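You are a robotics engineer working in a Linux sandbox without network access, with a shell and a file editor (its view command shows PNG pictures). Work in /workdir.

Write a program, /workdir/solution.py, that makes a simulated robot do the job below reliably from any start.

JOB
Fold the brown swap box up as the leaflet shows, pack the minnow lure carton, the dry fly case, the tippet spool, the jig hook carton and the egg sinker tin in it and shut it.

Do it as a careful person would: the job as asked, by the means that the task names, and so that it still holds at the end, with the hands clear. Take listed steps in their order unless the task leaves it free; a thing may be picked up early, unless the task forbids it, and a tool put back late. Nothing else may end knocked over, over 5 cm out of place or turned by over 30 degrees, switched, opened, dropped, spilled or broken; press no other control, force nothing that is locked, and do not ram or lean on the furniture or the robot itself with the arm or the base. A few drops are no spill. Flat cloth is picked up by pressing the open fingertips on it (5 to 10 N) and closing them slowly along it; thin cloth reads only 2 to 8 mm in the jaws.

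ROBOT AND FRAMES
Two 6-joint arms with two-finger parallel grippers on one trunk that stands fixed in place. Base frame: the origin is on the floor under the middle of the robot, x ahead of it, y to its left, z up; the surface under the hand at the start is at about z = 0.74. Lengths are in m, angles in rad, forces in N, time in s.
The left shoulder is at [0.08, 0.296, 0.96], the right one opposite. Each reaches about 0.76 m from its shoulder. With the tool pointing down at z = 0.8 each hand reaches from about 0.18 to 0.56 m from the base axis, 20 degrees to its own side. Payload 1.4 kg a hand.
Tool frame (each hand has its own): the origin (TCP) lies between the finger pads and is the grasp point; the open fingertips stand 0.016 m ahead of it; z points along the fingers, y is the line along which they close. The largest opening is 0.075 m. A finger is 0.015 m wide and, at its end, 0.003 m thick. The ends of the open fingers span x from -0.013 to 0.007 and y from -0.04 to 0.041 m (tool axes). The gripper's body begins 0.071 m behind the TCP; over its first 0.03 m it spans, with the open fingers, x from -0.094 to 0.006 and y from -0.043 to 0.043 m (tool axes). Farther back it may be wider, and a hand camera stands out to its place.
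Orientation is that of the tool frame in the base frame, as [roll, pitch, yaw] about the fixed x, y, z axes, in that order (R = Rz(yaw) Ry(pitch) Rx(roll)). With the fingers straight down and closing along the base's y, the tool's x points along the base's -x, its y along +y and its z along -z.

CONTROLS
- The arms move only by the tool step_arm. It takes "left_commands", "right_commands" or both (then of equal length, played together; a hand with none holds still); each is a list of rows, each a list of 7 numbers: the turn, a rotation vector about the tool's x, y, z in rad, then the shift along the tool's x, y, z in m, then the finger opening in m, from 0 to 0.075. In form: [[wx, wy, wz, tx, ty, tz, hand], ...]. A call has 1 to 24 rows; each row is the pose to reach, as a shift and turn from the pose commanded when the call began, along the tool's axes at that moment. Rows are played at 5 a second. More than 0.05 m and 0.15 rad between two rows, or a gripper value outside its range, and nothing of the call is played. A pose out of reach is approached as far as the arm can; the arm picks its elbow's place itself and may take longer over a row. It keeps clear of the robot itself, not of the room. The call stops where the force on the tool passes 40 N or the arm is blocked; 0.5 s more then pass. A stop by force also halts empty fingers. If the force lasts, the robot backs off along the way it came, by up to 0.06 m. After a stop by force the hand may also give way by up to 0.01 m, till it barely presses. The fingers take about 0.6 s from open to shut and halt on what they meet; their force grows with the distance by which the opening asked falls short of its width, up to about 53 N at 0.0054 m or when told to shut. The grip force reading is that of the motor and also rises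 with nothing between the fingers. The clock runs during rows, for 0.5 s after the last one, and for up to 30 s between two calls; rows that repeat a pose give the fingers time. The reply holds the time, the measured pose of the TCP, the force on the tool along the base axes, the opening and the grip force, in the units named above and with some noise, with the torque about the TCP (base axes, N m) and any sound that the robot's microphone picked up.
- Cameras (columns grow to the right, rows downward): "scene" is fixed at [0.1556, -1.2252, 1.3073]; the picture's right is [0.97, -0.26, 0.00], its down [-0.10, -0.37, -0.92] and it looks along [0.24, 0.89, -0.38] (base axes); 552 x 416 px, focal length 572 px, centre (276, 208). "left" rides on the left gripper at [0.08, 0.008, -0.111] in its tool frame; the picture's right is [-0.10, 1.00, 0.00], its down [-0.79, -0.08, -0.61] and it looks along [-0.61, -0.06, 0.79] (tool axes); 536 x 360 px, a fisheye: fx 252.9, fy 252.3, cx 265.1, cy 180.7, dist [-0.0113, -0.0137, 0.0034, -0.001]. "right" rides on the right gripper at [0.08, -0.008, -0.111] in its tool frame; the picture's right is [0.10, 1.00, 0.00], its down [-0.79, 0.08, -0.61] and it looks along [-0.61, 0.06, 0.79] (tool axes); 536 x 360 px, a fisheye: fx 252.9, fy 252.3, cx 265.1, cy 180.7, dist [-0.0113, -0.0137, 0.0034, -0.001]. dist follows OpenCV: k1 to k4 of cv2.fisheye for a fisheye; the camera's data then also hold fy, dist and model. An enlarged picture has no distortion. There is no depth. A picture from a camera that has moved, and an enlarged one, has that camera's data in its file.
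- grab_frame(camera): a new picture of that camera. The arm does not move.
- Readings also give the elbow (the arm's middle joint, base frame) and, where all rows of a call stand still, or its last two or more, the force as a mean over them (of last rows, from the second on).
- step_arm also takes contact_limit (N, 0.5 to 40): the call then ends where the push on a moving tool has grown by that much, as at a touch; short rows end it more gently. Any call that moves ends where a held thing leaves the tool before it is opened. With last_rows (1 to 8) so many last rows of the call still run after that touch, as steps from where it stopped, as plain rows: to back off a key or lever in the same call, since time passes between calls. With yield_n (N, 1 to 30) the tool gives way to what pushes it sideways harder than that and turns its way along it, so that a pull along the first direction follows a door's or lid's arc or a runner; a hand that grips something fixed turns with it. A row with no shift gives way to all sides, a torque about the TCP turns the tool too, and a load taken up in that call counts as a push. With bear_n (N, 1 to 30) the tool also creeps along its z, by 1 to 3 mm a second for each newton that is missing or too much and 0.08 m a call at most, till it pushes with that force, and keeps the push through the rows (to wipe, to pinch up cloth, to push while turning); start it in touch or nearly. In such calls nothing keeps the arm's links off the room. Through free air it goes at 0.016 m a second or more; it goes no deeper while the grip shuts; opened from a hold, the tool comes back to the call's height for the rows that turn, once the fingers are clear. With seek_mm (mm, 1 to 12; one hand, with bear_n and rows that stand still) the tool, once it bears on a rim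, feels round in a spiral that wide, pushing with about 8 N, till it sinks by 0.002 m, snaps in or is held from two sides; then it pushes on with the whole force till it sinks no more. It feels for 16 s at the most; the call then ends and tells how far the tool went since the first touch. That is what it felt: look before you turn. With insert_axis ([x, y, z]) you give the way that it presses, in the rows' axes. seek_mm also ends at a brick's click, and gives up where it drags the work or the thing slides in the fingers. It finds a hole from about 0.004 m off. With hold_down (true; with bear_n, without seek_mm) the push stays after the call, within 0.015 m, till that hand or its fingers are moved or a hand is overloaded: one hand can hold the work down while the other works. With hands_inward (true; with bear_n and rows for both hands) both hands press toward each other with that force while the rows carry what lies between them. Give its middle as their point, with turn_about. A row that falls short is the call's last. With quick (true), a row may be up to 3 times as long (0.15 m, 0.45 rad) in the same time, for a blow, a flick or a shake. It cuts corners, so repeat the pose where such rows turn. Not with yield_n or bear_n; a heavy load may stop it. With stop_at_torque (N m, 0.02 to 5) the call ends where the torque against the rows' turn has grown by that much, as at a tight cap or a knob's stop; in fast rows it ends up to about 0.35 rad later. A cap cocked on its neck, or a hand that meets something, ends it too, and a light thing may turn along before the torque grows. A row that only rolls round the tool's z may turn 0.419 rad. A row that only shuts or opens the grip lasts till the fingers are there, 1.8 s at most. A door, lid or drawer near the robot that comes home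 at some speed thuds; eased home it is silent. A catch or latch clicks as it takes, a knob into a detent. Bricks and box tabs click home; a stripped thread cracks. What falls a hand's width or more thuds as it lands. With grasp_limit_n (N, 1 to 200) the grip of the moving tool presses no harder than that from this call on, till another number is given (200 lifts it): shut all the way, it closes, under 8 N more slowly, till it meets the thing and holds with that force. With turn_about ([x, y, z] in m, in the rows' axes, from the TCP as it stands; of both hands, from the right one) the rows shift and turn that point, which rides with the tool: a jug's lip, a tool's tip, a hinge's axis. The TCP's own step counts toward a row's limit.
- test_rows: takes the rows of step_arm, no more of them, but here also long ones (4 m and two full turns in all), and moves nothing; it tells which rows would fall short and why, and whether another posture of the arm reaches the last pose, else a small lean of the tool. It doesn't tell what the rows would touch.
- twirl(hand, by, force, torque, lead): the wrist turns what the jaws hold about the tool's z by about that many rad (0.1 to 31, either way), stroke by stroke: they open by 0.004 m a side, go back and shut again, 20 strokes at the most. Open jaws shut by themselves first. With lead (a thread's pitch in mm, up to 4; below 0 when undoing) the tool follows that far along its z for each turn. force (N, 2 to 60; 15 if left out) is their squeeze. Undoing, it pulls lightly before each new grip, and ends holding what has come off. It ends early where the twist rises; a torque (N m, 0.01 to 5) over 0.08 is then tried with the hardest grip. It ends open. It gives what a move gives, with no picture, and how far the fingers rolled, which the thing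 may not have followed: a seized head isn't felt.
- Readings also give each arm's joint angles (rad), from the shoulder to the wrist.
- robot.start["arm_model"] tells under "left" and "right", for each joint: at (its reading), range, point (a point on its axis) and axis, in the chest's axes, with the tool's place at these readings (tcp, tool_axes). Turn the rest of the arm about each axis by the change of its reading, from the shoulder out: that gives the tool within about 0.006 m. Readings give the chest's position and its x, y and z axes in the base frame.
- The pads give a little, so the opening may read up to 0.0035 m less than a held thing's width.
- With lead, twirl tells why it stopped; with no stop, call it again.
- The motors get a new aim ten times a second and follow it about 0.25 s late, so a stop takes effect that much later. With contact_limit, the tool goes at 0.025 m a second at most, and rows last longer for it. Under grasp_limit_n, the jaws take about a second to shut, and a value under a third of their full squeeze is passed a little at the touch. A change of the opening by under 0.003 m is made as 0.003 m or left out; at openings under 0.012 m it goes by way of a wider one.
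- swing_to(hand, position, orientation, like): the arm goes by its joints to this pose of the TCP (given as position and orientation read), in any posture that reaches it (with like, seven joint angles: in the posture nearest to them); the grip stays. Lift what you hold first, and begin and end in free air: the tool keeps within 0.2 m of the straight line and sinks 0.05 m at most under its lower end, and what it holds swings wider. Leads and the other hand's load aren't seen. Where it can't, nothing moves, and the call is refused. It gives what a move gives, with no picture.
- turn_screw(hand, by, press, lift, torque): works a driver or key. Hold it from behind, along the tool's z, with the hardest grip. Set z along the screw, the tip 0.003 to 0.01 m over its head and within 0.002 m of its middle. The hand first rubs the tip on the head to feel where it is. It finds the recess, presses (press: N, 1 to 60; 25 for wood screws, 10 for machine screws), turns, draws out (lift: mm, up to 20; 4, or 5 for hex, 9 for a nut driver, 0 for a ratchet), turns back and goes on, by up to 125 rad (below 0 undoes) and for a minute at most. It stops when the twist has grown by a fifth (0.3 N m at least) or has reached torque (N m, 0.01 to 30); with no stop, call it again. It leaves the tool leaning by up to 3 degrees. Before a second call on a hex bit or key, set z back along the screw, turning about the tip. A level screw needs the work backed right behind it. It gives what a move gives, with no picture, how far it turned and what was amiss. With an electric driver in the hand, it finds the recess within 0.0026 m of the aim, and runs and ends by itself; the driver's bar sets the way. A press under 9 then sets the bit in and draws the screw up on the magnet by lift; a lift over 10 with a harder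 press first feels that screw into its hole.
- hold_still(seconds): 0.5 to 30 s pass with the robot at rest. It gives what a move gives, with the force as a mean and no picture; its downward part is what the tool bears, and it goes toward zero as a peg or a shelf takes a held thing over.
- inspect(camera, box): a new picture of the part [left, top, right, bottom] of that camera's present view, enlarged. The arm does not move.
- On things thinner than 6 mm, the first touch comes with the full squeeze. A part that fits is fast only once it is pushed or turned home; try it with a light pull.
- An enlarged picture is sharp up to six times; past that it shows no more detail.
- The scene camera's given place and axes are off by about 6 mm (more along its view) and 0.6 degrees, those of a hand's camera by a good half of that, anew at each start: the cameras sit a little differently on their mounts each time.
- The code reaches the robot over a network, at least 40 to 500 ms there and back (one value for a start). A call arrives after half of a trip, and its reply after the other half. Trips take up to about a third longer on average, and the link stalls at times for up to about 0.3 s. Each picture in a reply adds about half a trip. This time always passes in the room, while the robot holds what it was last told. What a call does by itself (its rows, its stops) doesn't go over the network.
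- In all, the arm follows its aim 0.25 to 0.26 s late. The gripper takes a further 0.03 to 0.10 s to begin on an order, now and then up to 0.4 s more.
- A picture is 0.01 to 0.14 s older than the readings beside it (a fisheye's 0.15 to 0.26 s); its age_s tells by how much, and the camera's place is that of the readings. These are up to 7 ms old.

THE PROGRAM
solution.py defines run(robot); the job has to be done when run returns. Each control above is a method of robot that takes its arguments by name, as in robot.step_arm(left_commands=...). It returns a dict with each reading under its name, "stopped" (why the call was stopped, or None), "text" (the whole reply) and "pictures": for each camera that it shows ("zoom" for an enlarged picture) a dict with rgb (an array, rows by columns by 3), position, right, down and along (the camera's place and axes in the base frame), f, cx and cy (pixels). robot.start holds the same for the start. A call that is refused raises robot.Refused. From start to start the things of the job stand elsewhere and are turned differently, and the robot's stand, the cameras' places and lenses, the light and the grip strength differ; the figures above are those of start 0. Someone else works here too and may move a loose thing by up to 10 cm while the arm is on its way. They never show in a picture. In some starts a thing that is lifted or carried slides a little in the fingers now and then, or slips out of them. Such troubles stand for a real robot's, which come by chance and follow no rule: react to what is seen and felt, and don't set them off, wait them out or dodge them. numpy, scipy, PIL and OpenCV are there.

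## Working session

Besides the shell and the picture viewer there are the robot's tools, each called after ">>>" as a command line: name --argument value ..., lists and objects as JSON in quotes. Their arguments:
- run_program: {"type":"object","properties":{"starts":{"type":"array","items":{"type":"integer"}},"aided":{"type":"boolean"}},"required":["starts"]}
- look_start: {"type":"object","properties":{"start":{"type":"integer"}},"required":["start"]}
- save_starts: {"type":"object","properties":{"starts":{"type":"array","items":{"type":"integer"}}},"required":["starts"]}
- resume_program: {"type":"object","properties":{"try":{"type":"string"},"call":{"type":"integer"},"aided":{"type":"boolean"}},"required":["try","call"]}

Start 0 reads:
time_s: 0.0
left_position: [0.3607, 0.2274, 0.9534]
left_orientation: [-3.126, 0.014, 3.14]
left_ft_force: [-0.3, 0.5, -0.5]
left_wrist_torque: [-0.03, 0.0, 0.01]
left_finger_gap: 0.075
left_grip_force: 0.1
left_joint angles: [0.201, 0.295, 0.0, 1.59, 1.241, 1.559, 0.199]
left_elbow: [0.155, 0.2809, 1.213]
right_position: [0.3201, -0.0933, 0.9531]
right_orientation: [3.131, 0.006, -3.14]
right_ft_force: [0.4, -0.6, -0.7]
right_wrist_torque: [0.02, 0.02, 0.01]
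right_finger_gap: 0.075
right_grip_force: 0.2
right_joint angles: [0.593, 0.363, 0.0, 1.499, 1.269, 1.564, 0.592]
right_elbow: [0.154, -0.2359, 1.207]
chest position: [0.0001, -0.0, 0.96]
chest axes: [[1.0, 0.0, 0.0], [0.0, 1.0, 0.0], [0.0, 0.0, 1.0]]
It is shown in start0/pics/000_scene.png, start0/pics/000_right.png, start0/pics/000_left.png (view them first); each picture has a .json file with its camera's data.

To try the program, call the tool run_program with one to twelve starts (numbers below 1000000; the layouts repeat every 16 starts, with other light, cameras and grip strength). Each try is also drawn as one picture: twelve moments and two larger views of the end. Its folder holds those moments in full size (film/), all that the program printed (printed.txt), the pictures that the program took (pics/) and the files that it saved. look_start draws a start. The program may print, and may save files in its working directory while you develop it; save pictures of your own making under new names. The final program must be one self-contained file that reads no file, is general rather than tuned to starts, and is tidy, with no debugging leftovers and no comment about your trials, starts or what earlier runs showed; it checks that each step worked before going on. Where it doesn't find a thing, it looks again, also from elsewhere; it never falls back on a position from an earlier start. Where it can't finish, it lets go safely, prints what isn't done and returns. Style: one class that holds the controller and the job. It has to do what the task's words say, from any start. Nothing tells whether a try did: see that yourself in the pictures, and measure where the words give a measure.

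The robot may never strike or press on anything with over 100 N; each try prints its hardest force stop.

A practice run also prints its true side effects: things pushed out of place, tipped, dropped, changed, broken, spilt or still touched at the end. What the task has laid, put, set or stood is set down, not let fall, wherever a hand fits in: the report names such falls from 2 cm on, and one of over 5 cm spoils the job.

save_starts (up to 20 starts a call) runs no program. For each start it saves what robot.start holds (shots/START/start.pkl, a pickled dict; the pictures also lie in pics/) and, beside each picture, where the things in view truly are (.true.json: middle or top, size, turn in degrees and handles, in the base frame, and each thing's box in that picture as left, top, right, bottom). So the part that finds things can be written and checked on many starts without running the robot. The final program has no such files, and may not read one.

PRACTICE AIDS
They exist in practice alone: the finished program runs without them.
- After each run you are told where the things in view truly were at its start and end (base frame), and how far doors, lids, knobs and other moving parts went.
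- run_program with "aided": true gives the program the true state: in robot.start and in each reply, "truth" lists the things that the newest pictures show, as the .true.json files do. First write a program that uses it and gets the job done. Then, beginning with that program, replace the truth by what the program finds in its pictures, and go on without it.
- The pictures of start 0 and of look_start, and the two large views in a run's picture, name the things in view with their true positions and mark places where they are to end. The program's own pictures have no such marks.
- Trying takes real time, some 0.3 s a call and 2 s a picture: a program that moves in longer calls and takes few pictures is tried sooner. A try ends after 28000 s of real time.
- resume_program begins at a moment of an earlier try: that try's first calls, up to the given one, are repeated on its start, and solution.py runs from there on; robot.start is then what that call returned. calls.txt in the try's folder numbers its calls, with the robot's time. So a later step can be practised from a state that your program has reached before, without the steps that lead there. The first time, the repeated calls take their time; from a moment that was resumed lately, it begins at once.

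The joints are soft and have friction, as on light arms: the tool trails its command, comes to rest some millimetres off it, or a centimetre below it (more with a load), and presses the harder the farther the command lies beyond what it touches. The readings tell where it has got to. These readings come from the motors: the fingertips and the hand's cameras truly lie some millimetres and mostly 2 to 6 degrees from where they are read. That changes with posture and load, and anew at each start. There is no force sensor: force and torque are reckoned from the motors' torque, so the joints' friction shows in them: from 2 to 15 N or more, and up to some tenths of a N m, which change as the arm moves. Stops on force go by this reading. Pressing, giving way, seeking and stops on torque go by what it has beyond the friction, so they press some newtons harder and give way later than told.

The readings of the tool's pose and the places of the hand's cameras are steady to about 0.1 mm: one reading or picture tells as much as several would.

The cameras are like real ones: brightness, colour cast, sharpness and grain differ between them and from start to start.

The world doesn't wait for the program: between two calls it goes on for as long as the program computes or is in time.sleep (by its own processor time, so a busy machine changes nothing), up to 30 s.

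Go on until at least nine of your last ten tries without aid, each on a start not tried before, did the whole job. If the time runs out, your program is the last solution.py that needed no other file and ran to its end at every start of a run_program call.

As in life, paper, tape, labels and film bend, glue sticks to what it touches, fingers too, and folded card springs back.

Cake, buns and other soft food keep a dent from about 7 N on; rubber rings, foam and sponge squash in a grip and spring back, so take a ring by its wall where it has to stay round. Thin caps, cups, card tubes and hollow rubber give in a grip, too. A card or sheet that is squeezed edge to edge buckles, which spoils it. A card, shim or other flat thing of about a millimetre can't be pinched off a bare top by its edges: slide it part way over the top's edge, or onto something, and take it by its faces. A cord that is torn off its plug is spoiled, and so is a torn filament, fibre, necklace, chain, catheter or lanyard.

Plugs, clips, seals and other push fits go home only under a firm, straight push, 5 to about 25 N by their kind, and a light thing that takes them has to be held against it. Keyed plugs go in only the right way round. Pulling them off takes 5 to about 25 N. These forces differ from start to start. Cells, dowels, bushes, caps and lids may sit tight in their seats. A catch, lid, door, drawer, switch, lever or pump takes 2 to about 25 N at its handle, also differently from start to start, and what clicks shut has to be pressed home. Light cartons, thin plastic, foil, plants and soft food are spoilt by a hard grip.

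```bash
cd /workdir; ls -laR . | head -50; cat start0/pics/*.json; nproc; free -g; python3 -V
```

```text
.:
total 16
drwxr-xr-x  4 agent agent 4096 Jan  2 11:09 .
drwxr-xr-x 22 root  root  4096 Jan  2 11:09 ..
drwxr-xr-x  2 agent agent 4096 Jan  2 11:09 pics
drwxr-xr-x  3 agent agent 4096 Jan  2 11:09 start0

./pics:
total 8
drwxr-xr-x 2 agent agent 4096 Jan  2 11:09 .
drwxr-xr-x 4 agent agent 4096 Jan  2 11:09 ..

./start0:
total 12
drwxr-xr-x 3 agent agent 4096 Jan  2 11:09 .
drwxr-xr-x 4 agent agent 4096 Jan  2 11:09 ..
drwxr-xr-x 2 agent agent 4096 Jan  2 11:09 pics

./start0/pics:
total 1024
drwxr-xr-x 2 agent agent   4096 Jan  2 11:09 .
drwxr-xr-x 3 agent agent   4096 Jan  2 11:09 ..
-rw-r--r-- 1 agent agent    277 Jan  1  1970 000_left.json
-rw-r--r-- 1 agent agent 337757 Jan  1  1970 000_left.png
-rw-r--r-- 1 agent agent    276 Jan  1  1970 000_right.json
-rw-r--r-- 1 agent agent 307310 Jan  1  1970 000_right.png
-rw-r--r-- 1 agent agent    197 Jan  1  1970 000_scene.json
-rw-r--r-- 1 agent agent 376008 Jan  1  1970 000_scene.png
{"position": [0.2781, 0.2374, 1.0626], "right": [0.0989, 0.9949, -0.0141], "down": [0.7787, -0.0686, 0.6237], "along": [0.6196, -0.0726, -0.7816], "f": 252.9, "cx": 265.1, "cy": 180.7, "fy": 252.3, "dist": [-0.0113, -0.0137, 0.0034, -0.001], "model": "fisheye", "age_s": 0.224}{"position": [0.2386, -0.1033, 1.0637], "right": [-0.1003, 0.9949, 0.0102], "down": [0.7842, 0.0727, 0.6162], "along": [0.6123, 0.0699, -0.7876], "f": 252.9, "cx": 265.1, "cy": 180.7, "fy": 252.3, "dist": [-0.0113, -0.0137, 0.0034, -0.001], "model": "fisheye", "age_s": 0.172}{"position": [0.1556, -1.2252, 1.3073], "right": [0.9657, -0.2598, 0.0], "down": [-0.0994, -0.3697, -0.9238], "along": [0.24, 0.8921, -0.3828], "f": 571.5, "cx": 276.0, "cy": 208.0, "age_s": 0.028}2
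               total        used        free      shared  buff/cache   available
Mem:               3           0           3           0           0           3
Swap:              0           0           0
Python 3.13.15
```

View /workdir/start0/pics/000_scene.png

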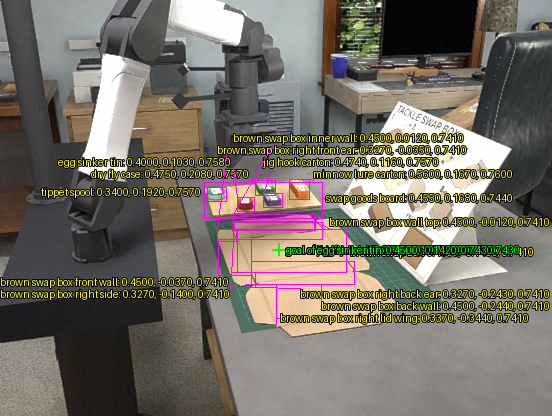

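View /workdir/start0/pics/000_right.png

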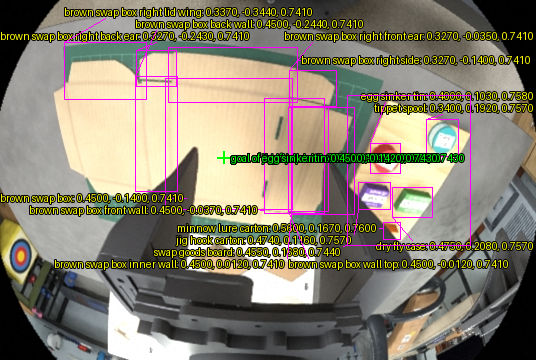

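View /workdir/start0/pics/000_left.png

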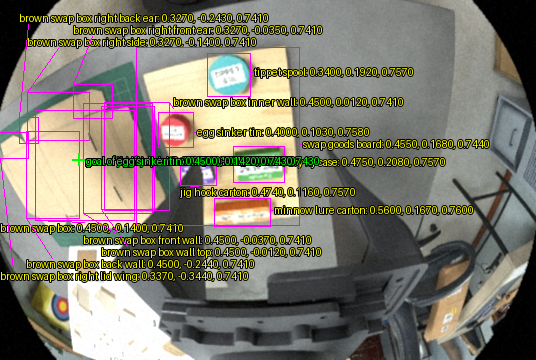

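>>> save_starts --starts '[0,1,2,3,4,5,6,7,8,9,10,11,12,13,14,15]'

```text
shots/0: start.pkl, pics/000_scene.true.json, pics/000_right.true.json, pics/000_left.true.json
shots/1: start.pkl, pics/000_scene.true.json, pics/000_right.true.json, pics/000_left.true.json
shots/2: start.pkl, pics/000_scene.true.json, pics/000_right.true.json, pics/000_left.true.json
shots/3: start.pkl, pics/000_scene.true.json, pics/000_right.true.json, pics/000_left.true.json
shots/4: start.pkl, pics/000_scene.true.json, pics/000_right.true.json, pics/000_left.true.json
shots/5: start.pkl, pics/000_scene.true.json, pics/000_right.true.json, pics/000_left.true.json
shots/6: start.pkl, pics/000_scene.true.json, pics/000_right.true.json, pics/000_left.true.json
shots/7: start.pkl, pics/000_scene.true.json, pics/000_right.true.json, pics/000_left.true.json
shots/8: start.pkl, pics/000_scene.true.json, pics/000_right.true.json, pics/000_left.true.json
shots/9: start.pkl, pics/000_scene.true.json, pics/000_right.true.json, pics/000_left.true.json
shots/10: start.pkl, pics/000_scene.true.json, pics/000_right.true.json, pics/000_left.true.json
shots/11: start.pkl, pics/000_scene.true.json, pics/000_right.true.json, pics/000_left.true.json
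shots/12: start.pkl, pics/000_scene.true.json, pics/000_right.true.json, pics/000_left.true.json
shots/13: start.pkl, pics/000_scene.true.json, pics/000_right.true.json, pics/000_left.true.json
shots/14: start.pkl, pics/000_scene.true.json, pics/000_right.true.json, pics/000_left.true.json
shots/15: start.pkl, pics/000_scene.true.json, pics/000_right.true.json, pics/000_left.true.json
```

```bash
cd /workdir; ls -R shots/0; python3 -c "
import json
for c in ['scene','right','left']:
    d=json.load(open(f'shots/0/pics/000_{c}.true.json'))
    print(c)
    if isinstance(d,list):
        for t in d: print('  ',t)
    else: print(d)
import pickle
s=pickle.load(open('shots/0/start.pkl','rb'))
for k,v in s.items():
    if k=='pictures':
        for c,p in v.items(): print(c,{a:(b if a!='rgb' else b.shape) for a,b in p.items()})
    else: print(k,v)
"
```

```text
shots/0:
pics
start.pkl

shots/0/pics:
000_left.json
000_left.png
000_left.true.json
000_right.json
000_right.png
000_right.true.json
000_scene.json
000_scene.png
000_scene.true.json
scene
{'time_s': 0.0, 'things': [{'name': 'brown swap box', 'centre': [0.45, -0.14, 0.741], 'size': [0.203, 0.163, 0.003], 'yaw': -180.0, 'tilt': 0, 'foot_top_z': [0.74, 0.743], 'box': [237, 229, 346, 272]}, {'name': 'minnow lure carton', 'centre': [0.56, 0.167, 0.76], 'size': [0.09, 0.03, 0.024], 'yaw': -90.0, 'tilt': 0, 'foot_top_z': [0.748, 0.772], 'box': [289, 179, 309, 199]}, {'name': 'brown swap box inside', 'top': [0.45, -0.142, 0.743], 'size': [0.176, 0.126], 'yaw': -180.0}, {'name': 'dry fly case', 'centre': [0.475, 0.208, 0.757], 'size': [0.066, 0.044, 0.018], 'yaw': -90.0, 'tilt': 0, 'foot_top_z': [0.748, 0.766], 'box': [255, 180, 275, 195]}, {'name': 'tippet spool', 'centre': [0.34, 0.192, 0.757], 'size': [0.05, 0.05, 0.018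], 'yaw': 95.0, 'tilt': 0, 'foot_top_z': [0.748, 0.766], 'box': [207, 187, 226, 201]}, {'name': 'jig hook carton', 'centre': [0.474, 0.116, 0.757], 'size': [0.046, 0.038, 0.018], 'yaw': -90.0, 'tilt': 0, 'foot_top_z': [0.748, 0.766], 'box': [263, 193, 282, 207]}, {'name': 'egg sinker tin', 'centre': [0.4, 0.103, 0.758], 'size': [0.042, 0.042, 0.02], 'yaw': 77.0, 'tilt': 0, 'foot_top_z': [0.748, 0.768], 'box': [237, 197, 254, 211]}, {'name': 'brown swap box right side', 'centre': [0.327, -0.14, 0.741], 'moves': 'turns', 'axis': [0.0, 1.0, 0.0], 'pivot': [0.349, -0.14, 0.741], 'now': 0.0, 'shut_open': [90.0, 0.0], 'box': [218, 239, 251, 275]}, {'name': 'brown swap box right front ear', 'centre': [0.327, -0.035, 0.741], 'handles': [[0.331, -0.014, 0.741]], 'moves': 'turns', 'axis': [1.0, 0.0, 0.0], 'pivot': [0.326, -0.062, 0.741], 'now': -0.0, 'shut_open': [90.0, 0.0], 'box': [217, 229, 236, 241]}, {'name': 'swap goods board', 'centre': [0.455, 0.168, 0.744], 'size': [0.19, 0.28, 0.008], 'yaw': -90.0, 'tilt': 0, 'foot_top_z': [0.74, 0.748], 'box': [204, 182, 322, 218]}, {'name': 'brown swap box front wall', 'centre': [0.45, -0.037, 0.741], 'moves': 'turns', 'axis': [1.0, 0.0, 0.0], 'pivot': [0.45, -0.059, 0.741], 'now': -0.0, 'shut_open': [90.0, 0.0], 'box': [233, 222, 322, 239]}, {'name': 'brown swap box right back ear', 'centre': [0.327, -0.243, 0.741], 'handles': [[0.331, -0.261, 0.741]], 'moves': 'turns', 'axis': [-1.0, 0.0, 0.0], 'pivot': [0.326, -0.219, 0.741], 'now': 0.0, 'shut_open': [90.0, 0.0], 'box': [231, 272, 255, 287]}, {'name': 'brown swap box wall top', 'centre': [0.45, -0.012, 0.741], 'moves': 'turns', 'axis': [1.0, 0.0, 0.0], 'pivot': [0.45, -0.016, 0.741], 'now': -0.0, 'shut_open': [90.0, 0.0], 'box': [234, 221, 315, 230]}, {'name': 'brown swap box inner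 wall', 'centre': [0.45, 0.012, 0.741], 'handles': [[0.45, 0.025, 0.741]], 'moves': 'turns', 'axis': [1.0, 0.0, 0.0], 'pivot': [0.45, -0.009, 0.741], 'now': 0.0, 'shut_open': [90.0, 0.0], 'box': [233, 214, 314, 229]}, {'name': 'brown swap box back wall', 'centre': [0.45, -0.244, 0.741], 'moves': 'turns', 'axis': [-1.0, 0.0, 0.0], 'pivot': [0.45, -0.222, 0.741], 'now': -0.0, 'shut_open': [90.0, 0.0], 'box': [251, 261, 354, 284]}, {'name': 'brown swap box right lid wing', 'centre': [0.337, -0.344, 0.741], 'handles': [[0.326, -0.354, 0.741]], 'moves': 'turns', 'axis': [0.0, 1.0, 0.0], 'pivot': [0.353, -0.342, 0.741], 'now': 0.0, 'shut_open': [90.0, 0.0], 'box': [245, 284, 276, 325]}]}
right
{'time_s': 0.0, 'things': [{'name': 'brown swap box', 'centre': [0.45, -0.14, 0.741], 'size': [0.203, 0.163, 0.003], 'yaw': -180.0, 'tilt': 0, 'foot_top_z': [0.74, 0.743], 'box': [165, 78, 292, 209]}, {'name': 'minnow lure carton', 'centre': [0.56, 0.167, 0.76], 'size': [0.09, 0.03, 0.024], 'yaw': -90.0, 'tilt': 0, 'foot_top_z': [0.748, 0.772], 'box': [383, 222, 400, 239]}, {'name': 'brown swap box inside', 'top': [0.45, -0.142, 0.743], 'size': [0.176, 0.126], 'yaw': -180.0}, {'name': 'dry fly case', 'centre': [0.475, 0.208, 0.757], 'size': [0.066, 0.044, 0.018], 'yaw': -90.0, 'tilt': 0, 'foot_top_z': [0.748, 0.766], 'box': [392, 187, 432, 217]}, {'name': 'tippet spool', 'centre': [0.34, 0.192, 0.757], 'size': [0.05, 0.05, 0.018], 'yaw': 95.0, 'tilt': 0, 'foot_top_z': [0.748, 0.766], 'box': [426, 119, 458, 156]}, {'name': 'jig hook carton', 'centre': [0.474, 0.116, 0.757], 'size': [0.046, 0.038, 0.018], 'yaw': -90.0, 'tilt': 0, 'foot_top_z': [0.748, 0.766], 'box': [358, 182, 390, 209]}, {'name': 'egg sinker tin', 'centre': [0.4, 0.103, 0.758], 'size': [0.042, 0.042, 0.02], 'yaw': 77.0, 'tilt':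 0, 'foot_top_z': [0.748, 0.768], 'box': [370, 143, 400, 173]}, {'name': 'brown swap box right side', 'centre': [0.327, -0.14, 0.741], 'moves': 'turns', 'axis': [0.0, 1.0, 0.0], 'pivot': [0.349, -0.14, 0.741], 'now': 0.0, 'shut_open': [90.0, 0.0], 'box': [168, 47, 297, 102]}, {'name': 'brown swap box right front ear', 'centre': [0.327, -0.035, 0.741], 'handles': [[0.331, -0.014, 0.741]], 'moves': 'turns', 'axis': [1.0, 0.0, 0.0], 'pivot': [0.326, -0.062, 0.741], 'now': -0.0, 'shut_open': [90.0, 0.0], 'box': [289, 70, 336, 106]}, {'name': 'swap goods board', 'centre': [0.455, 0.168, 0.744], 'size': [0.19, 0.28, 0.008], 'yaw': -90.0, 'tilt': 0, 'foot_top_z': [0.74, 0.748], 'box': [347, 95, 470, 245]}, {'name': 'brown swap box front wall', 'centre': [0.45, -0.037, 0.741], 'moves': 'turns', 'axis': [1.0, 0.0, 0.0], 'pivot': [0.45, -0.059, 0.741], 'now': -0.0, 'shut_open': [90.0, 0.0], 'box': [264, 98, 324, 213]}, {'name': 'brown swap box right back ear', 'centre': [0.327, -0.243, 0.741], 'handles': [[0.331, -0.261, 0.741]], 'moves': 'turns', 'axis': [-1.0, 0.0, 0.0], 'pivot': [0.326, -0.219, 0.741], 'now': 0.0, 'shut_open': [90.0, 0.0], 'box': [136, 50, 176, 86]}, {'name': 'brown swap box wall top', 'centre': [0.45, -0.012, 0.741], 'moves': 'turns', 'axis': [1.0, 0.0, 0.0], 'pivot': [0.45, -0.016, 0.741], 'now': -0.0, 'shut_open': [90.0, 0.0], 'box': [288, 107, 328, 211]}, {'name': 'brown swap box inner wall', 'centre': [0.45, 0.012, 0.741], 'handles': [[0.45, 0.025, 0.741]], 'moves': 'turns', 'axis': [1.0, 0.0, 0.0], 'pivot': [0.45, -0.009, 0.741], 'now': 0.0, 'shut_open': [90.0, 0.0], 'box': [291, 107, 354, 214]}, {'name': 'brown swap box back wall', 'centre': [0.45, -0.244, 0.741], 'moves': 'turns', 'axis': [-1.0, 0.0, 0.0], 'pivot': [0.45, -0.222, 0.741], 'now': -0.0, 'shut_open':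 [90.0, 0.0], 'box': [135, 76, 177, 191]}, {'name': 'brown swap box right lid wing', 'centre': [0.337, -0.344, 0.741], 'handles': [[0.326, -0.354, 0.741]], 'moves': 'turns', 'axis': [0.0, 1.0, 0.0], 'pivot': [0.353, -0.342, 0.741], 'now': 0.0, 'shut_open': [90.0, 0.0], 'box': [64, 42, 146, 99]}]}
left
{'time_s': 0.0, 'things': [{'name': 'brown swap box', 'centre': [0.45, -0.14, 0.741], 'size': [0.203, 0.163, 0.003], 'yaw': -180.0, 'tilt': 0, 'foot_top_z': [0.74, 0.743], 'box': [35, 110, 134, 220]}, {'name': 'minnow lure carton', 'centre': [0.56, 0.167, 0.76], 'size': [0.09, 0.03, 0.024], 'yaw': -90.0, 'tilt': 0, 'foot_top_z': [0.748, 0.772], 'box': [214, 198, 270, 226]}, {'name': 'brown swap box inside', 'top': [0.45, -0.142, 0.743], 'size': [0.176, 0.126], 'yaw': -180.0}, {'name': 'dry fly case', 'centre': [0.475, 0.208, 0.757], 'size': [0.066, 0.044, 0.018], 'yaw': -90.0, 'tilt': 0, 'foot_top_z': [0.748, 0.766], 'box': [233, 146, 284, 182]}, {'name': 'tippet spool', 'centre': [0.34, 0.192, 0.757], 'size': [0.05, 0.05, 0.018], 'yaw': 95.0, 'tilt': 0, 'foot_top_z': [0.748, 0.766], 'box': [207, 53, 250, 96]}, {'name': 'jig hook carton', 'centre': [0.474, 0.116, 0.757], 'size': [0.046, 0.038, 0.018], 'yaw': -90.0, 'tilt': 0, 'foot_top_z': [0.748, 0.766], 'box': [180, 157, 216, 185]}, {'name': 'egg sinker tin', 'centre': [0.4, 0.103, 0.758], 'size': [0.042, 0.042, 0.02], 'yaw': 77.0, 'tilt': 0, 'foot_top_z': [0.748, 0.768], 'box': [158, 112, 193, 147]}, {'name': 'brown swap box right side', 'centre': [0.327, -0.14, 0.741], 'moves': 'turns', 'axis': [0.0, 1.0, 0.0], 'pivot': [0.349, -0.14, 0.741], 'now': 0.0, 'shut_open': [90.0, 0.0], 'box': [27, 92, 89, 140]}, {'name': 'brown swap box right front ear', 'centre': [0.327, -0.035, 0.741], 'handles': [[0.331, -0.014, 0.741]], 'moves':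 'turns', 'axis': [1.0, 0.0, 0.0], 'pivot': [0.326, -0.062, 0.741], 'now': -0.0, 'shut_open': [90.0, 0.0], 'box': [73, 84, 112, 118]}, {'name': 'swap goods board', 'centre': [0.455, 0.168, 0.744], 'size': [0.19, 0.28, 0.008], 'yaw': -90.0, 'tilt': 0, 'foot_top_z': [0.74, 0.748], 'box': [136, 47, 299, 225]}, {'name': 'brown swap box front wall', 'centre': [0.45, -0.037, 0.741], 'moves': 'turns', 'axis': [1.0, 0.0, 0.0], 'pivot': [0.45, -0.059, 0.741], 'now': -0.0, 'shut_open': [90.0, 0.0], 'box': [83, 103, 152, 213]}, {'name': 'brown swap box right back ear', 'centre': [0.327, -0.243, 0.741], 'handles': [[0.331, -0.261, 0.741]], 'moves': 'turns', 'axis': [-1.0, 0.0, 0.0], 'pivot': [0.326, -0.219, 0.741], 'now': 0.0, 'shut_open': [90.0, 0.0], 'box': [19, 117, 38, 143]}, {'name': 'brown swap box wall top', 'centre': [0.45, -0.012, 0.741], 'moves': 'turns', 'axis': [1.0, 0.0, 0.0], 'pivot': [0.45, -0.016, 0.741], 'now': -0.0, 'shut_open': [90.0, 0.0], 'box': [101, 106, 154, 209]}, {'name': 'brown swap box inner wall', 'centre': [0.45, 0.012, 0.741], 'handles': [[0.45, 0.025, 0.741]], 'moves': 'turns', 'axis': [1.0, 0.0, 0.0], 'pivot': [0.45, -0.009, 0.741], 'now': 0.0, 'shut_open': [90.0, 0.0], 'box': [104, 102, 169, 210]}, {'name': 'brown swap box back wall', 'centre': [0.45, -0.244, 0.741], 'moves': 'turns', 'axis': [-1.0, 0.0, 0.0], 'pivot': [0.45, -0.222, 0.741], 'now': -0.0, 'shut_open': [90.0, 0.0], 'box': [26, 131, 79, 218]}, {'name': 'brown swap box right lid wing', 'centre': [0.337, -0.344, 0.741], 'handles': [[0.326, -0.354, 0.741]], 'moves': 'turns', 'axis': [0.0, 1.0, 0.0], 'pivot': [0.353, -0.342, 0.741], 'now': 0.0, 'shut_open': [90.0, 0.0], 'box': [-1, 132, 28, 158]}]}
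stopped None
text time_s: 0.0
left_position: [0.3607, 0.2274, 0.9534]
left_orientation: [-3.126, 0.014, 3.14]
left_ft_force: [-0.3, 0.5, -0.5]
left_wrist_torque: [-0.03, 0.0, 0.01]
left_finger_gap: 0.075
left_grip_force: 0.1
left_joint angles: [0.201, 0.295, 0.0, 1.59, 1.241, 1.559, 0.199]
left_elbow: [0.155, 0.2809, 1.213]
right_position: [0.3201, -0.0933, 0.9531]
right_orientation: [3.131, 0.006, -3.14]
right_ft_force: [0.4, -0.6, -0.7]
right_wrist_torque: [0.02, 0.02, 0.01]
right_finger_gap: 0.075
right_grip_force: 0.2
right_joint angles: [0.593, 0.363, 0.0, 1.499, 1.269, 1.564, 0.592]
right_elbow: [0.154, -0.2359, 1.207]
chest position: [0.0001, -0.0, 0.96]
chest axes: [[1.0, 0.0, 0.0], [0.0, 1.0, 0.0], [0.0, 0.0, 1.0]]
time_s 0.0
left_position [0.3607, 0.2274, 0.9534]
left_orientation [-3.126, 0.014, 3.14]
left_ft_force [-0.3, 0.5, -0.5]
left_wrist_torque [-0.03, 0.0, 0.01]
left_finger_gap 0.075
left_grip_force 0.1
left_joint angles [0.201, 0.295, 0.0, 1.59, 1.241, 1.559, 0.199]
left_elbow [0.155, 0.2809, 1.213]
right_position [0.3201, -0.0933, 0.9531]
right_orientation [3.131, 0.006, -3.14]
right_ft_force [0.4, -0.6, -0.7]
right_wrist_torque [0.02, 0.02, 0.01]
right_finger_gap 0.075
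right_grip_force 0.2
right_joint angles [0.593, 0.363, 0.0, 1.499, 1.269, 1.564, 0.592]
right_elbow [0.154, -0.2359, 1.207]
chest position [0.0001, -0.0, 0.96]
chest axes [[1.0, 0.0, 0.0], [0.0, 1.0, 0.0], [0.0, 0.0, 1.0]]
scene {'position': array([ 0.1556, -1.2252,  1.3073]), 'right': array([ 0.9657, -0.2598,  0.    ]), 'down': array([-0.0994, -0.3697, -0.9238]), 'along': array([ 0.24  ,  0.8921, -0.3828]), 'f': 571.5, 'cx': 276.0, 'cy': 208.0, 'age_s': 0.028, 'rgb': (416, 552, 3)}
right {'position': array([ 0.2386, -0.1033,  1.0637]), 'right': array([-0.1003,  0.9949,  0.0102]), 'down': array([0.7842, 0.0727, 0.6162]), 'along': array([ 0.6123,  0.0699, -0.7876]), 'f': 252.9, 'cx': 265.1, 'cy': 180.7, 'fy': 252.3, 'dist': array([-0.0113, -0.0137,  0.0034, -0.001 ]), 'model': 'fisheye', 'age_s': 0.172, 'rgb': (360, 536, 3)}
left {'position': array([0.2781, 0.2374, 1.0626]), 'right': array([ 0.0989,  0.9949, -0.0141]), 'down': array([ 0.7787, -0.0686,  0.6237]), 'along': array([ 0.6196, -0.0726, -0.7816]), 'f': 252.9, 'cx': 265.1, 'cy': 180.7, 'fy': 252.3, 'dist': array([-0.0113, -0.0137,  0.0034, -0.001 ]), 'model': 'fisheye', 'age_s': 0.224, 'rgb': (360, 536, 3)}
arm_model {'left': {'at': [0.20141, 0.29461, 0.0, 1.58947, 1.24128, 1.55858, 0.19967], 'range': [[-2.58309, 3.01942], [-1.53589, 2.05949], [0.0, 0.0], [0.03491, 3.05433], [-1.53589, 1.53589], [0.03491, 3.10669], [-2.05949, 2.05949]], 'point': [[0.06, 0.3, -0.0409], [0.0796, 0.296, 0.0], [0.0796, 0.296, 0.0], [0.1547, 0.2806, 0.2526], [0.4012, 0.2303, 0.2342], [0.4411, 0.2222, 0.1609], [0.4028, 0.2296, 0.1249]], 'axis': [[0.0, 0.0, -1.0], [0.2, 0.9798, 0.0], [0.0, 0.0, 0.0], [0.2, 0.9798, 0.0], [0.2, 0.9798, 0.0], [0.9797, -0.2, 0.0164], [-0.0136, 0.0153, 0.9998]], 'slides': [False, False, False, False, False, False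, False], 'tcp': [0.3606, 0.2276, -0.0066], 'tool_axes': [[-0.9999, 0.0018, -0.0136], [0.002, 0.9999, -0.0153], [0.0136, -0.0153, -0.9998]]}, 'right': {'at': [0.59428, 0.36303, 0.0, 1.49959, 1.2692, 1.56451, 0.59219], 'range': [[-2.58309, 3.01942], [-1.53589, 2.05949], [0.0, 0.0], [0.03491, 3.05433], [-1.53589, 1.53589], [0.03491, 3.10669], [-2.05949, 2.05949]], 'point': [[0.06, -0.3, -0.0409], [0.0766, -0.2888, 0.0], [0.0766, -0.2888, 0.0], [0.1543, -0.2363, 0.2468], [0.363, -0.0953, 0.2337], [0.3963, -0.0728, 0.1601], [0.3637, -0.0945, 0.1244]], 'axis': [[0.0, 0.0, 1.0], [-0.5599, 0.8286, 0.0], [0.0, 0.0, 0.0], [-0.5599, 0.8286, 0.0], [-0.5599, 0.8286, 0.0], [-0.8285, -0.5598, -0.0096], [0.0044, 0.0105, -0.9999]], 'slides': [False, False, False, False, False, False, False], 'tcp': [0.3203, -0.0932, -0.0068], 'tool_axes': [[-1.0, -0.0021, -0.0045], [-0.0022, 0.9999, 0.0105], [0.0044, 0.0105, -0.9999]]}}
```

View /workdir/shots/0/pics/000_scene.png

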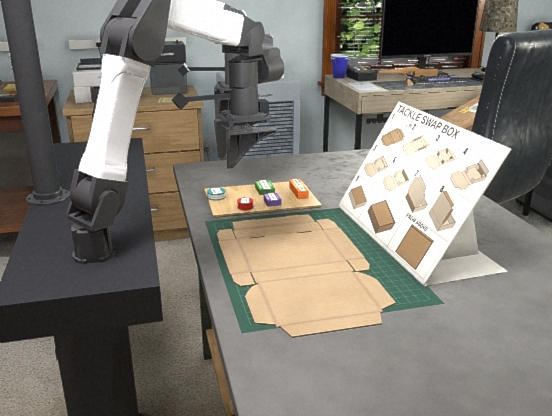

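```bash
cd /workdir; cat > mont.py <<'E'
import sys,cv2,numpy as np
def mont(files,out,cols=4,scale=1.0,labels=None):
    ims=[cv2.imread(f) if isinstance(f,str) else f for f in files]
    ims=[cv2.resize(i,None,fx=scale,fy=scale,interpolation=cv2.INTER_AREA if scale<1 else cv2.INTER_CUBIC) for i in ims]
    h=max(i.shape[0] for i in ims); w=max(i.shape[1] for i in ims)
    rows=(len(ims)+cols-1)//cols
    M=np.zeros((rows*h,cols*w,3),np.uint8)
    for k,i in enumerate(ims):
        r,c=divmod(k,cols); M[r*h:r*h+i.shape[0],c*w:c*w+i.shape[1]]=i
        lab=labels[k] if labels else (files[k].split('/')[-1] if isinstance(files[k],str) else str(k))
        cv2.putText(M,lab,(c*w+3,r*h+14),0,0.5,(0,0,0),3);cv2.putText(M,lab,(c*w+3,r*h+14),0,0.5,(0,255,255),1)
    cv2.imwrite(out,M)
if __name__=='__main__':
    mont(sys.argv[4:],sys.argv[1],int(sys.argv[2]),float(sys.argv[3]))
E
mkdir -p v; python3 -c "
from mont import mont
mont([f'shots/{i}/pics/000_scene.png' for i in range(16)],'v/a.png',4,0.9,[str(i) for i in range(16)])
import json,pickle
for i in range(16):
    T={}
    for c in ['scene','right','left']:
        for t in json.load(open(f'shots/{i}/pics/000_{c}.true.json'))['things']: T[t['name']]=t
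    s=pickle.load(open(f'shots/{i}/start.pkl','rb'))
    print(i,s['left_position'],s['right_position'],s['chest position'],s['pictures']['scene']['position'])
    for n,t in T.items():
        if 'size' in t: print('    ',n,t.get('centre',t.get('top')),t['size'],t['yaw'])
    print('    ',[n[15:] for n,t in T.items() if 'size' not in t])
"
```

```text
0 [0.3607, 0.2274, 0.9534] [0.3201, -0.0933, 0.9531] [0.0001, -0.0, 0.96] [ 0.1556 -1.2252  1.3073]
     brown swap box [0.45, -0.14, 0.741] [0.203, 0.163, 0.003] -180.0
     minnow lure carton [0.56, 0.167, 0.76] [0.09, 0.03, 0.024] -90.0
     brown swap box inside [0.45, -0.142, 0.743] [0.176, 0.126] -180.0
     dry fly case [0.475, 0.208, 0.757] [0.066, 0.044, 0.018] -90.0
     tippet spool [0.34, 0.192, 0.757] [0.05, 0.05, 0.018] 95.0
     jig hook carton [0.474, 0.116, 0.757] [0.046, 0.038, 0.018] -90.0
     egg sinker tin [0.4, 0.103, 0.758] [0.042, 0.042, 0.02] 77.0
     swap goods board [0.455, 0.168, 0.744] [0.19, 0.28, 0.008] -90.0
     ['right side', 'right front ear', 'front wall', 'right back ear', 'wall top', 'inner wall', 'back wall', 'right lid wing']
1 [0.2736, 0.4517, 0.9522] [0.3488, -0.1892, 0.9529] [0.0002, 0.0001, 0.96] [-0.0294 -1.2213  1.3505]
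     brown swap box [0.5, -0.24, 0.741] [0.203, 0.163, 0.003] -180.0
     minnow lure carton [0.605, 0.08, 0.76] [0.09, 0.03, 0.024] -90.0
     brown swap box inside [0.5, -0.242, 0.743] [0.176, 0.126] -180.0
     dry fly case [0.52, 0.12, 0.757] [0.066, 0.044, 0.018] -90.0
     tippet spool [0.373, 0.18, 0.756] [0.05, 0.05, 0.018] 121.0
     jig hook carton [0.52, 0.028, 0.757] [0.046, 0.038, 0.018] -90.0
     egg sinker tin [0.409, 0.077, 0.758] [0.042, 0.042, 0.02] -174.0
     ['right side', 'right front ear', 'right back ear', 'front wall', 'wall top', 'inner wall', 'back wall', 'right lid wing', 'left side']
2 [0.3259, 0.2228, 0.9526] [0.2714, -0.0232, 0.9542] [-0.0001, 0.0002, 0.96] [ 0.1849 -0.8484  1.195 ]
     brown swap box [0.35, -0.09, 0.741] [0.203, 0.163, 0.003] -180.0
     minnow lure carton [0.469, 0.232, 0.76] [0.09, 0.03, 0.024] -86.0
     brown swap box inside [0.35, -0.092, 0.743] [0.176, 0.126] -180.0
     dry fly case [0.382, 0.267, 0.757] [0.066, 0.044, 0.018] -86.0
     tippet spool [0.298, 0.292, 0.757] [0.05, 0.05, 0.018] 106.0
     jig hook carton [0.388, 0.175, 0.757] [0.046, 0.038, 0.018] -86.0
     egg sinker tin [0.462, 0.125, 0.755] [0.042, 0.042, 0.02] -76.0
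     swap goods board [0.364, 0.225, 0.744] [0.19, 0.28, 0.008] -86.0
     ['right front ear', 'right side', 'front wall', 'wall top', 'inner wall', 'right back ear', 'back wall', 'left front ear']
3 [0.3616, 0.1593, 0.9537] [0.2548, -0.0937, 1.0106] [-0.0001, 0.0001, 0.9599] [ 0.1949 -0.9427  1.2782]
     brown swap box [0.45, -0.19, 0.741] [0.203, 0.163, 0.003] -180.0
     minnow lure carton [0.561, 0.119, 0.76] [0.09, 0.03, 0.024] -93.0
     brown swap box inside [0.45, -0.192, 0.743] [0.176, 0.126] -180.0
     dry fly case [0.478, 0.162, 0.757] [0.066, 0.044, 0.018] -93.0
     tippet spool [0.322, 0.183, 0.757] [0.05, 0.05, 0.018] 52.0
     jig hook carton [0.473, 0.071, 0.757] [0.046, 0.038, 0.018] -93.0
     egg sinker tin [0.357, 0.037, 0.758] [0.042, 0.042, 0.02] 130.0
     swap goods board [0.456, 0.123, 0.744] [0.19, 0.28, 0.008] -93.0
     ['right front ear', 'right side', 'inner wall', 'wall top', 'front wall', 'right back ear', 'back wall', 'left front ear']
4 [0.3578, 0.1647, 0.9533] [0.3175, -0.0981, 0.9532] [-0.0, -0.0001, 0.9601] [ 0.2522 -0.9385  1.0402]
     brown swap box [0.4, -0.14, 0.741] [0.203, 0.163, 0.003] -180.0
     minnow lure carton [0.5, 0.17, 0.76] [0.09, 0.03, 0.024] -94.0
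     brown swap box inside [0.4, -0.142, 0.743] [0.176, 0.126] -180.0
     dry fly case [0.418, 0.216, 0.757] [0.066, 0.044, 0.018] -94.0
     tippet spool [0.35, 0.228, 0.757] [0.05, 0.05, 0.018] -174.0
     jig hook carton [0.411, 0.124, 0.757] [0.046, 0.038, 0.018] -94.0
     egg sinker tin [0.244, 0.084, 0.755] [0.042, 0.042, 0.02] -80.0
     swap goods board [0.395, 0.177, 0.744] [0.19, 0.28, 0.008] -94.0
     ['right side', 'right front ear', 'front wall', 'wall top', 'inner wall', 'right back ear', 'back wall', 'left side']
5 [0.3041, 0.5504, 0.9546] [0.3187, -0.1049, 0.9798] [0.0001, 0.0, 0.9601] [ 0.3421 -0.8444  1.298 ]
     brown swap box [0.5, -0.14, 0.741] [0.203, 0.163, 0.003] -180.0
     minnow lure carton [0.618, 0.172, 0.76] [0.09, 0.03, 0.024] -89.0
     brown swap box inside [0.5, -0.142, 0.743] [0.176, 0.126] -180.0
     dry fly case [0.532, 0.21, 0.757] [0.066, 0.044, 0.018] -89.0
     tippet spool [0.403, 0.249, 0.757] [0.05, 0.05, 0.018] -157.0
     jig hook carton [0.534, 0.118, 0.757] [0.046, 0.038, 0.018] -89.0
     egg sinker tin [0.433, 0.094, 0.758] [0.042, 0.042, 0.02] 47.0
     ['right side', 'right front ear', 'right back ear', 'front wall', 'wall top', 'back wall', 'inner wall', 'right lid wing', 'lid']
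6 [0.3298, 0.2174, 0.986] [0.271, -0.0487, 0.9531] [-0.0001, 0.0001, 0.96] [-0.0472 -0.8118  1.2695]
     brown swap box [0.45, -0.14, 0.741] [0.203, 0.163, 0.003] -180.0
     minnow lure carton [0.559, 0.173, 0.76] [0.09, 0.03, 0.024] -91.0
     brown swap box inside [0.45, -0.142, 0.743] [0.176, 0.126] -180.0
     dry fly case [0.474, 0.213, 0.757] [0.066, 0.044, 0.018] -91.0
     tippet spool [0.317, 0.251, 0.757] [0.05, 0.05, 0.018] -160.0
     jig hook carton [0.473, 0.121, 0.757] [0.046, 0.038, 0.018] -91.0
     egg sinker tin [0.552, 0.266, 0.758] [0.042, 0.042, 0.02] 179.0
     swap goods board [0.454, 0.174, 0.744] [0.19, 0.28, 0.008] -91.0
     ['right front ear', 'right side', 'front wall', 'wall top', 'inner wall', 'right back ear', 'back wall', 'right lid wing']
7 [0.3229, 0.0836, 0.9536] [0.3347, -0.2099, 0.953] [0.0, -0.0002, 0.96] [0.0324 0.7044 1.0623]
     brown swap box [0.35, -0.24, 0.741] [0.203, 0.163, 0.003] -180.0
     minnow lure carton [0.454, 0.071, 0.76] [0.09, 0.03, 0.024] -95.0
     brown swap box inside [0.35, -0.242, 0.743] [0.176, 0.126] -180.0
     dry fly case [0.372, 0.118, 0.757] [0.066, 0.044, 0.018] -95.0
     tippet spool [0.208, 0.151, 0.756] [0.05, 0.05, 0.018] -29.0
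     jig hook carton [0.365, 0.027, 0.757] [0.046, 0.038, 0.018] -95.0
     egg sinker tin [0.294, -0.01, 0.758] [0.042, 0.042, 0.02] 167.0
     swap goods board [0.349, 0.08, 0.744] [0.19, 0.28, 0.008] -95.0
     ['front wall', 'wall top', 'right side', 'inner wall', 'right front ear', 'back wall', 'left side', 'left front ear']
8 [0.2746, 0.4461, 0.9763] [0.3581, -0.1684, 0.9533] [-0.0, 0.0, 0.9602] [ 0.0489 -0.8603  1.2928]
     brown swap box [0.5, -0.24, 0.741] [0.203, 0.163, 0.003] -180.0
     minnow lure carton [0.606, 0.083, 0.76] [0.09, 0.03, 0.024] -87.0
     brown swap box inside [0.5, -0.242, 0.743] [0.176, 0.126] -180.0
     dry fly case [0.519, 0.118, 0.757] [0.066, 0.044, 0.018] -87.0
     tippet spool [0.438, 0.162, 0.757] [0.05, 0.05, 0.018] 106.0
     jig hook carton [0.524, 0.027, 0.757] [0.046, 0.038, 0.018] -87.0
     egg sinker tin [0.459, -0.011, 0.758] [0.042, 0.042, 0.02] 98.0
     ['right front ear', 'right side', 'front wall', 'wall top', 'inner wall', 'right back ear', 'back wall', 'left front ear', 'left side']
9 [0.3195, 0.0786, 0.9543] [0.3409, -0.1981, 0.953] [-0.0002, 0.0001, 0.96] [ 0.1671 -1.0498  1.0798]
     brown swap box [0.35, -0.24, 0.741] [0.203, 0.163, 0.003] -180.0
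     minnow lure carton [0.462, 0.062, 0.76] [0.09, 0.03, 0.024] -98.0
     brown swap box inside [0.35, -0.242, 0.743] [0.176, 0.126] -180.0
     dry fly case [0.383, 0.114, 0.757] [0.066, 0.044, 0.018] -98.0
     tippet spool [0.227, 0.169, 0.756] [0.05, 0.05, 0.018] 90.0
     jig hook carton [0.371, 0.023, 0.757] [0.046, 0.038, 0.018] -98.0
     egg sinker tin [0.216, 0.003, 0.758] [0.042, 0.042, 0.02] 136.0
     swap goods board [0.358, 0.077, 0.744] [0.19, 0.28, 0.008] -98.0
     ['front wall', 'wall top', 'inner wall', 'right side', 'right front ear', 'left side', 'back wall', 'left front ear']
10 [0.3137, 0.1116, 0.9522] [0.3618, -0.1603, 0.9533] [-0.0002, -0.0001, 0.9599] [-0.0236 -1.2854  1.1303]
     brown swap box [0.35, -0.19, 0.741] [0.203, 0.163, 0.003] -180.0
     minnow lure carton [0.455, 0.13, 0.76] [0.09, 0.03, 0.024] -90.0
     brown swap box inside [0.35, -0.192, 0.743] [0.176, 0.126] -180.0
     dry fly case [0.37, 0.17, 0.757] [0.066, 0.044, 0.018] -90.0
     tippet spool [0.452, 0.041, 0.757] [0.05, 0.05, 0.018] 84.0
     jig hook carton [0.37, 0.078, 0.757] [0.046, 0.038, 0.018] -90.0
     egg sinker tin [0.266, 0.142, 0.758] [0.042, 0.042, 0.02] 81.0
     swap goods board [0.35, 0.13, 0.744] [0.19, 0.28, 0.008] -90.0
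     ['front wall', 'wall top', 'left side', 'back wall', 'inner wall', 'left front ear', 'right side', 'right front ear']
11 [0.3564, 0.1761, 0.9535] [0.3081, -0.1317, 0.9534] [-0.0001, 0.0, 0.96] [-0.0553 -0.8688  1.0621]
     brown swap box [0.4, -0.19, 0.741] [0.203, 0.163, 0.003] -180.0
     minnow lure carton [0.505, 0.13, 0.76] [0.09, 0.03, 0.024] -90.0
     brown swap box inside [0.4, -0.192, 0.743] [0.176, 0.126] -180.0
     dry fly case [0.42, 0.17, 0.757] [0.066, 0.044, 0.018] -90.0
     tippet spool [0.506, 0.03, 0.756] [0.05, 0.05, 0.018] -71.0
     jig hook carton [0.42, 0.078, 0.757] [0.046, 0.038, 0.018] -90.0
     egg sinker tin [0.351, 0.072, 0.758] [0.042, 0.042, 0.02] -84.0
     swap goods board [0.4, 0.13, 0.744] [0.19, 0.28, 0.008] -90.0
     ['right front ear', 'right side', 'front wall', 'wall top', 'inner wall', 'right back ear', 'back wall', 'left front ear']
12 [0.3198, 0.1049, 0.9528] [0.297, -0.1553, 0.9733] [-0.0, -0.0001, 0.9599] [ 0.055  -0.9162  1.1813]
     brown swap box [0.5, -0.24, 0.741] [0.203, 0.163, 0.003] -180.0
     minnow lure carton [0.605, 0.08, 0.76] [0.09, 0.03, 0.024] -90.0
     brown swap box inside [0.5, -0.242, 0.743] [0.176, 0.126] -180.0
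     dry fly case [0.52, 0.12, 0.757] [0.066, 0.044, 0.018] -90.0
     tippet spool [0.418, 0.174, 0.757] [0.05, 0.05, 0.018] -19.0
     jig hook carton [0.52, 0.028, 0.757] [0.046, 0.038, 0.018] -90.0
     egg sinker tin [0.435, 0.091, 0.758] [0.042, 0.042, 0.02] -160.0
     swap goods board [0.5, 0.08, 0.744] [0.19, 0.28, 0.008] -90.0
     ['right front ear', 'right side', 'right back ear', 'front wall', 'wall top', 'inner wall', 'back wall', 'right lid wing']
13 [0.3503, 0.1791, 0.953] [0.2716, -0.0453, 0.9533] [0.0001, -0.0001, 0.96] [-0.1415 -1.1965  1.2311]
     brown swap box [0.45, -0.14, 0.741] [0.203, 0.163, 0.003] -180.0
     minnow lure carton [0.564, 0.178, 0.76] [0.09, 0.03, 0.024] -90.0
     brown swap box inside [0.45, -0.142, 0.743] [0.176, 0.126] -180.0
     dry fly case [0.479, 0.217, 0.757] [0.066, 0.044, 0.018] -90.0
     tippet spool [0.342, 0.274, 0.756] [0.05, 0.05, 0.018] -146.0
     jig hook carton [0.48, 0.125, 0.757] [0.046, 0.038, 0.018] -90.0
     egg sinker tin [0.314, 0.184, 0.757] [0.042, 0.042, 0.02] -112.0
     swap goods board [0.459, 0.177, 0.744] [0.19, 0.28, 0.008] -90.0
     ['right front ear', 'right side', 'front wall', 'wall top', 'inner wall', 'right back ear', 'back wall', 'left front ear']
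14 [0.2925, 0.4154, 0.9728] [0.3362, -0.2054, 0.9747] [-0.0, 0.0, 0.9598] [ 0.3403 -0.9913  1.315 ]
     brown swap box [0.45, -0.29, 0.741] [0.203, 0.163, 0.003] -180.0
     minnow lure carton [0.566, 0.007, 0.76] [0.09, 0.03, 0.024] -100.0
     brown swap box inside [0.45, -0.292, 0.743] [0.176, 0.126] -180.0
     dry fly case [0.488, 0.06, 0.757] [0.066, 0.044, 0.018] -100.0
     tippet spool [0.401, -0.023, 0.757] [0.05, 0.05, 0.018] 109.0
     jig hook carton [0.473, -0.031, 0.757] [0.046, 0.038, 0.018] -100.0
     egg sinker tin [0.313, 0.052, 0.755] [0.042, 0.042, 0.02] 3.0
     ['right front ear', 'right side', 'front wall', 'wall top', 'inner wall', 'right back ear', 'back wall', 'left front ear', 'left side']
15 [0.2804, 0.1843, 1.0211] [0.2716, -0.0431, 0.9531] [-0.0, -0.0002, 0.9603] [-0.0129 -0.7894  1.0664]
     brown swap box [0.4, -0.09, 0.741] [0.203, 0.163, 0.003] -180.0
     minnow lure carton [0.505, 0.23, 0.76] [0.09, 0.03, 0.024] -90.0
     brown swap box inside [0.4, -0.092, 0.743] [0.176, 0.126] -180.0
     dry fly case [0.42, 0.27, 0.757] [0.066, 0.044, 0.018] -90.0
     tippet spool [0.49, 0.136, 0.757] [0.05, 0.05, 0.018] 102.0
     jig hook carton [0.42, 0.178, 0.757] [0.046, 0.038, 0.018] -90.0
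     egg sinker tin [0.339, 0.27, 0.758] [0.042, 0.042, 0.02] 23.0
     swap goods board [0.4, 0.23, 0.744] [0.19, 0.28, 0.008] -90.0
     ['right side', 'right front ear', 'front wall', 'right back ear', 'wall top', 'inner wall', 'back wall', 'right lid wing']
```

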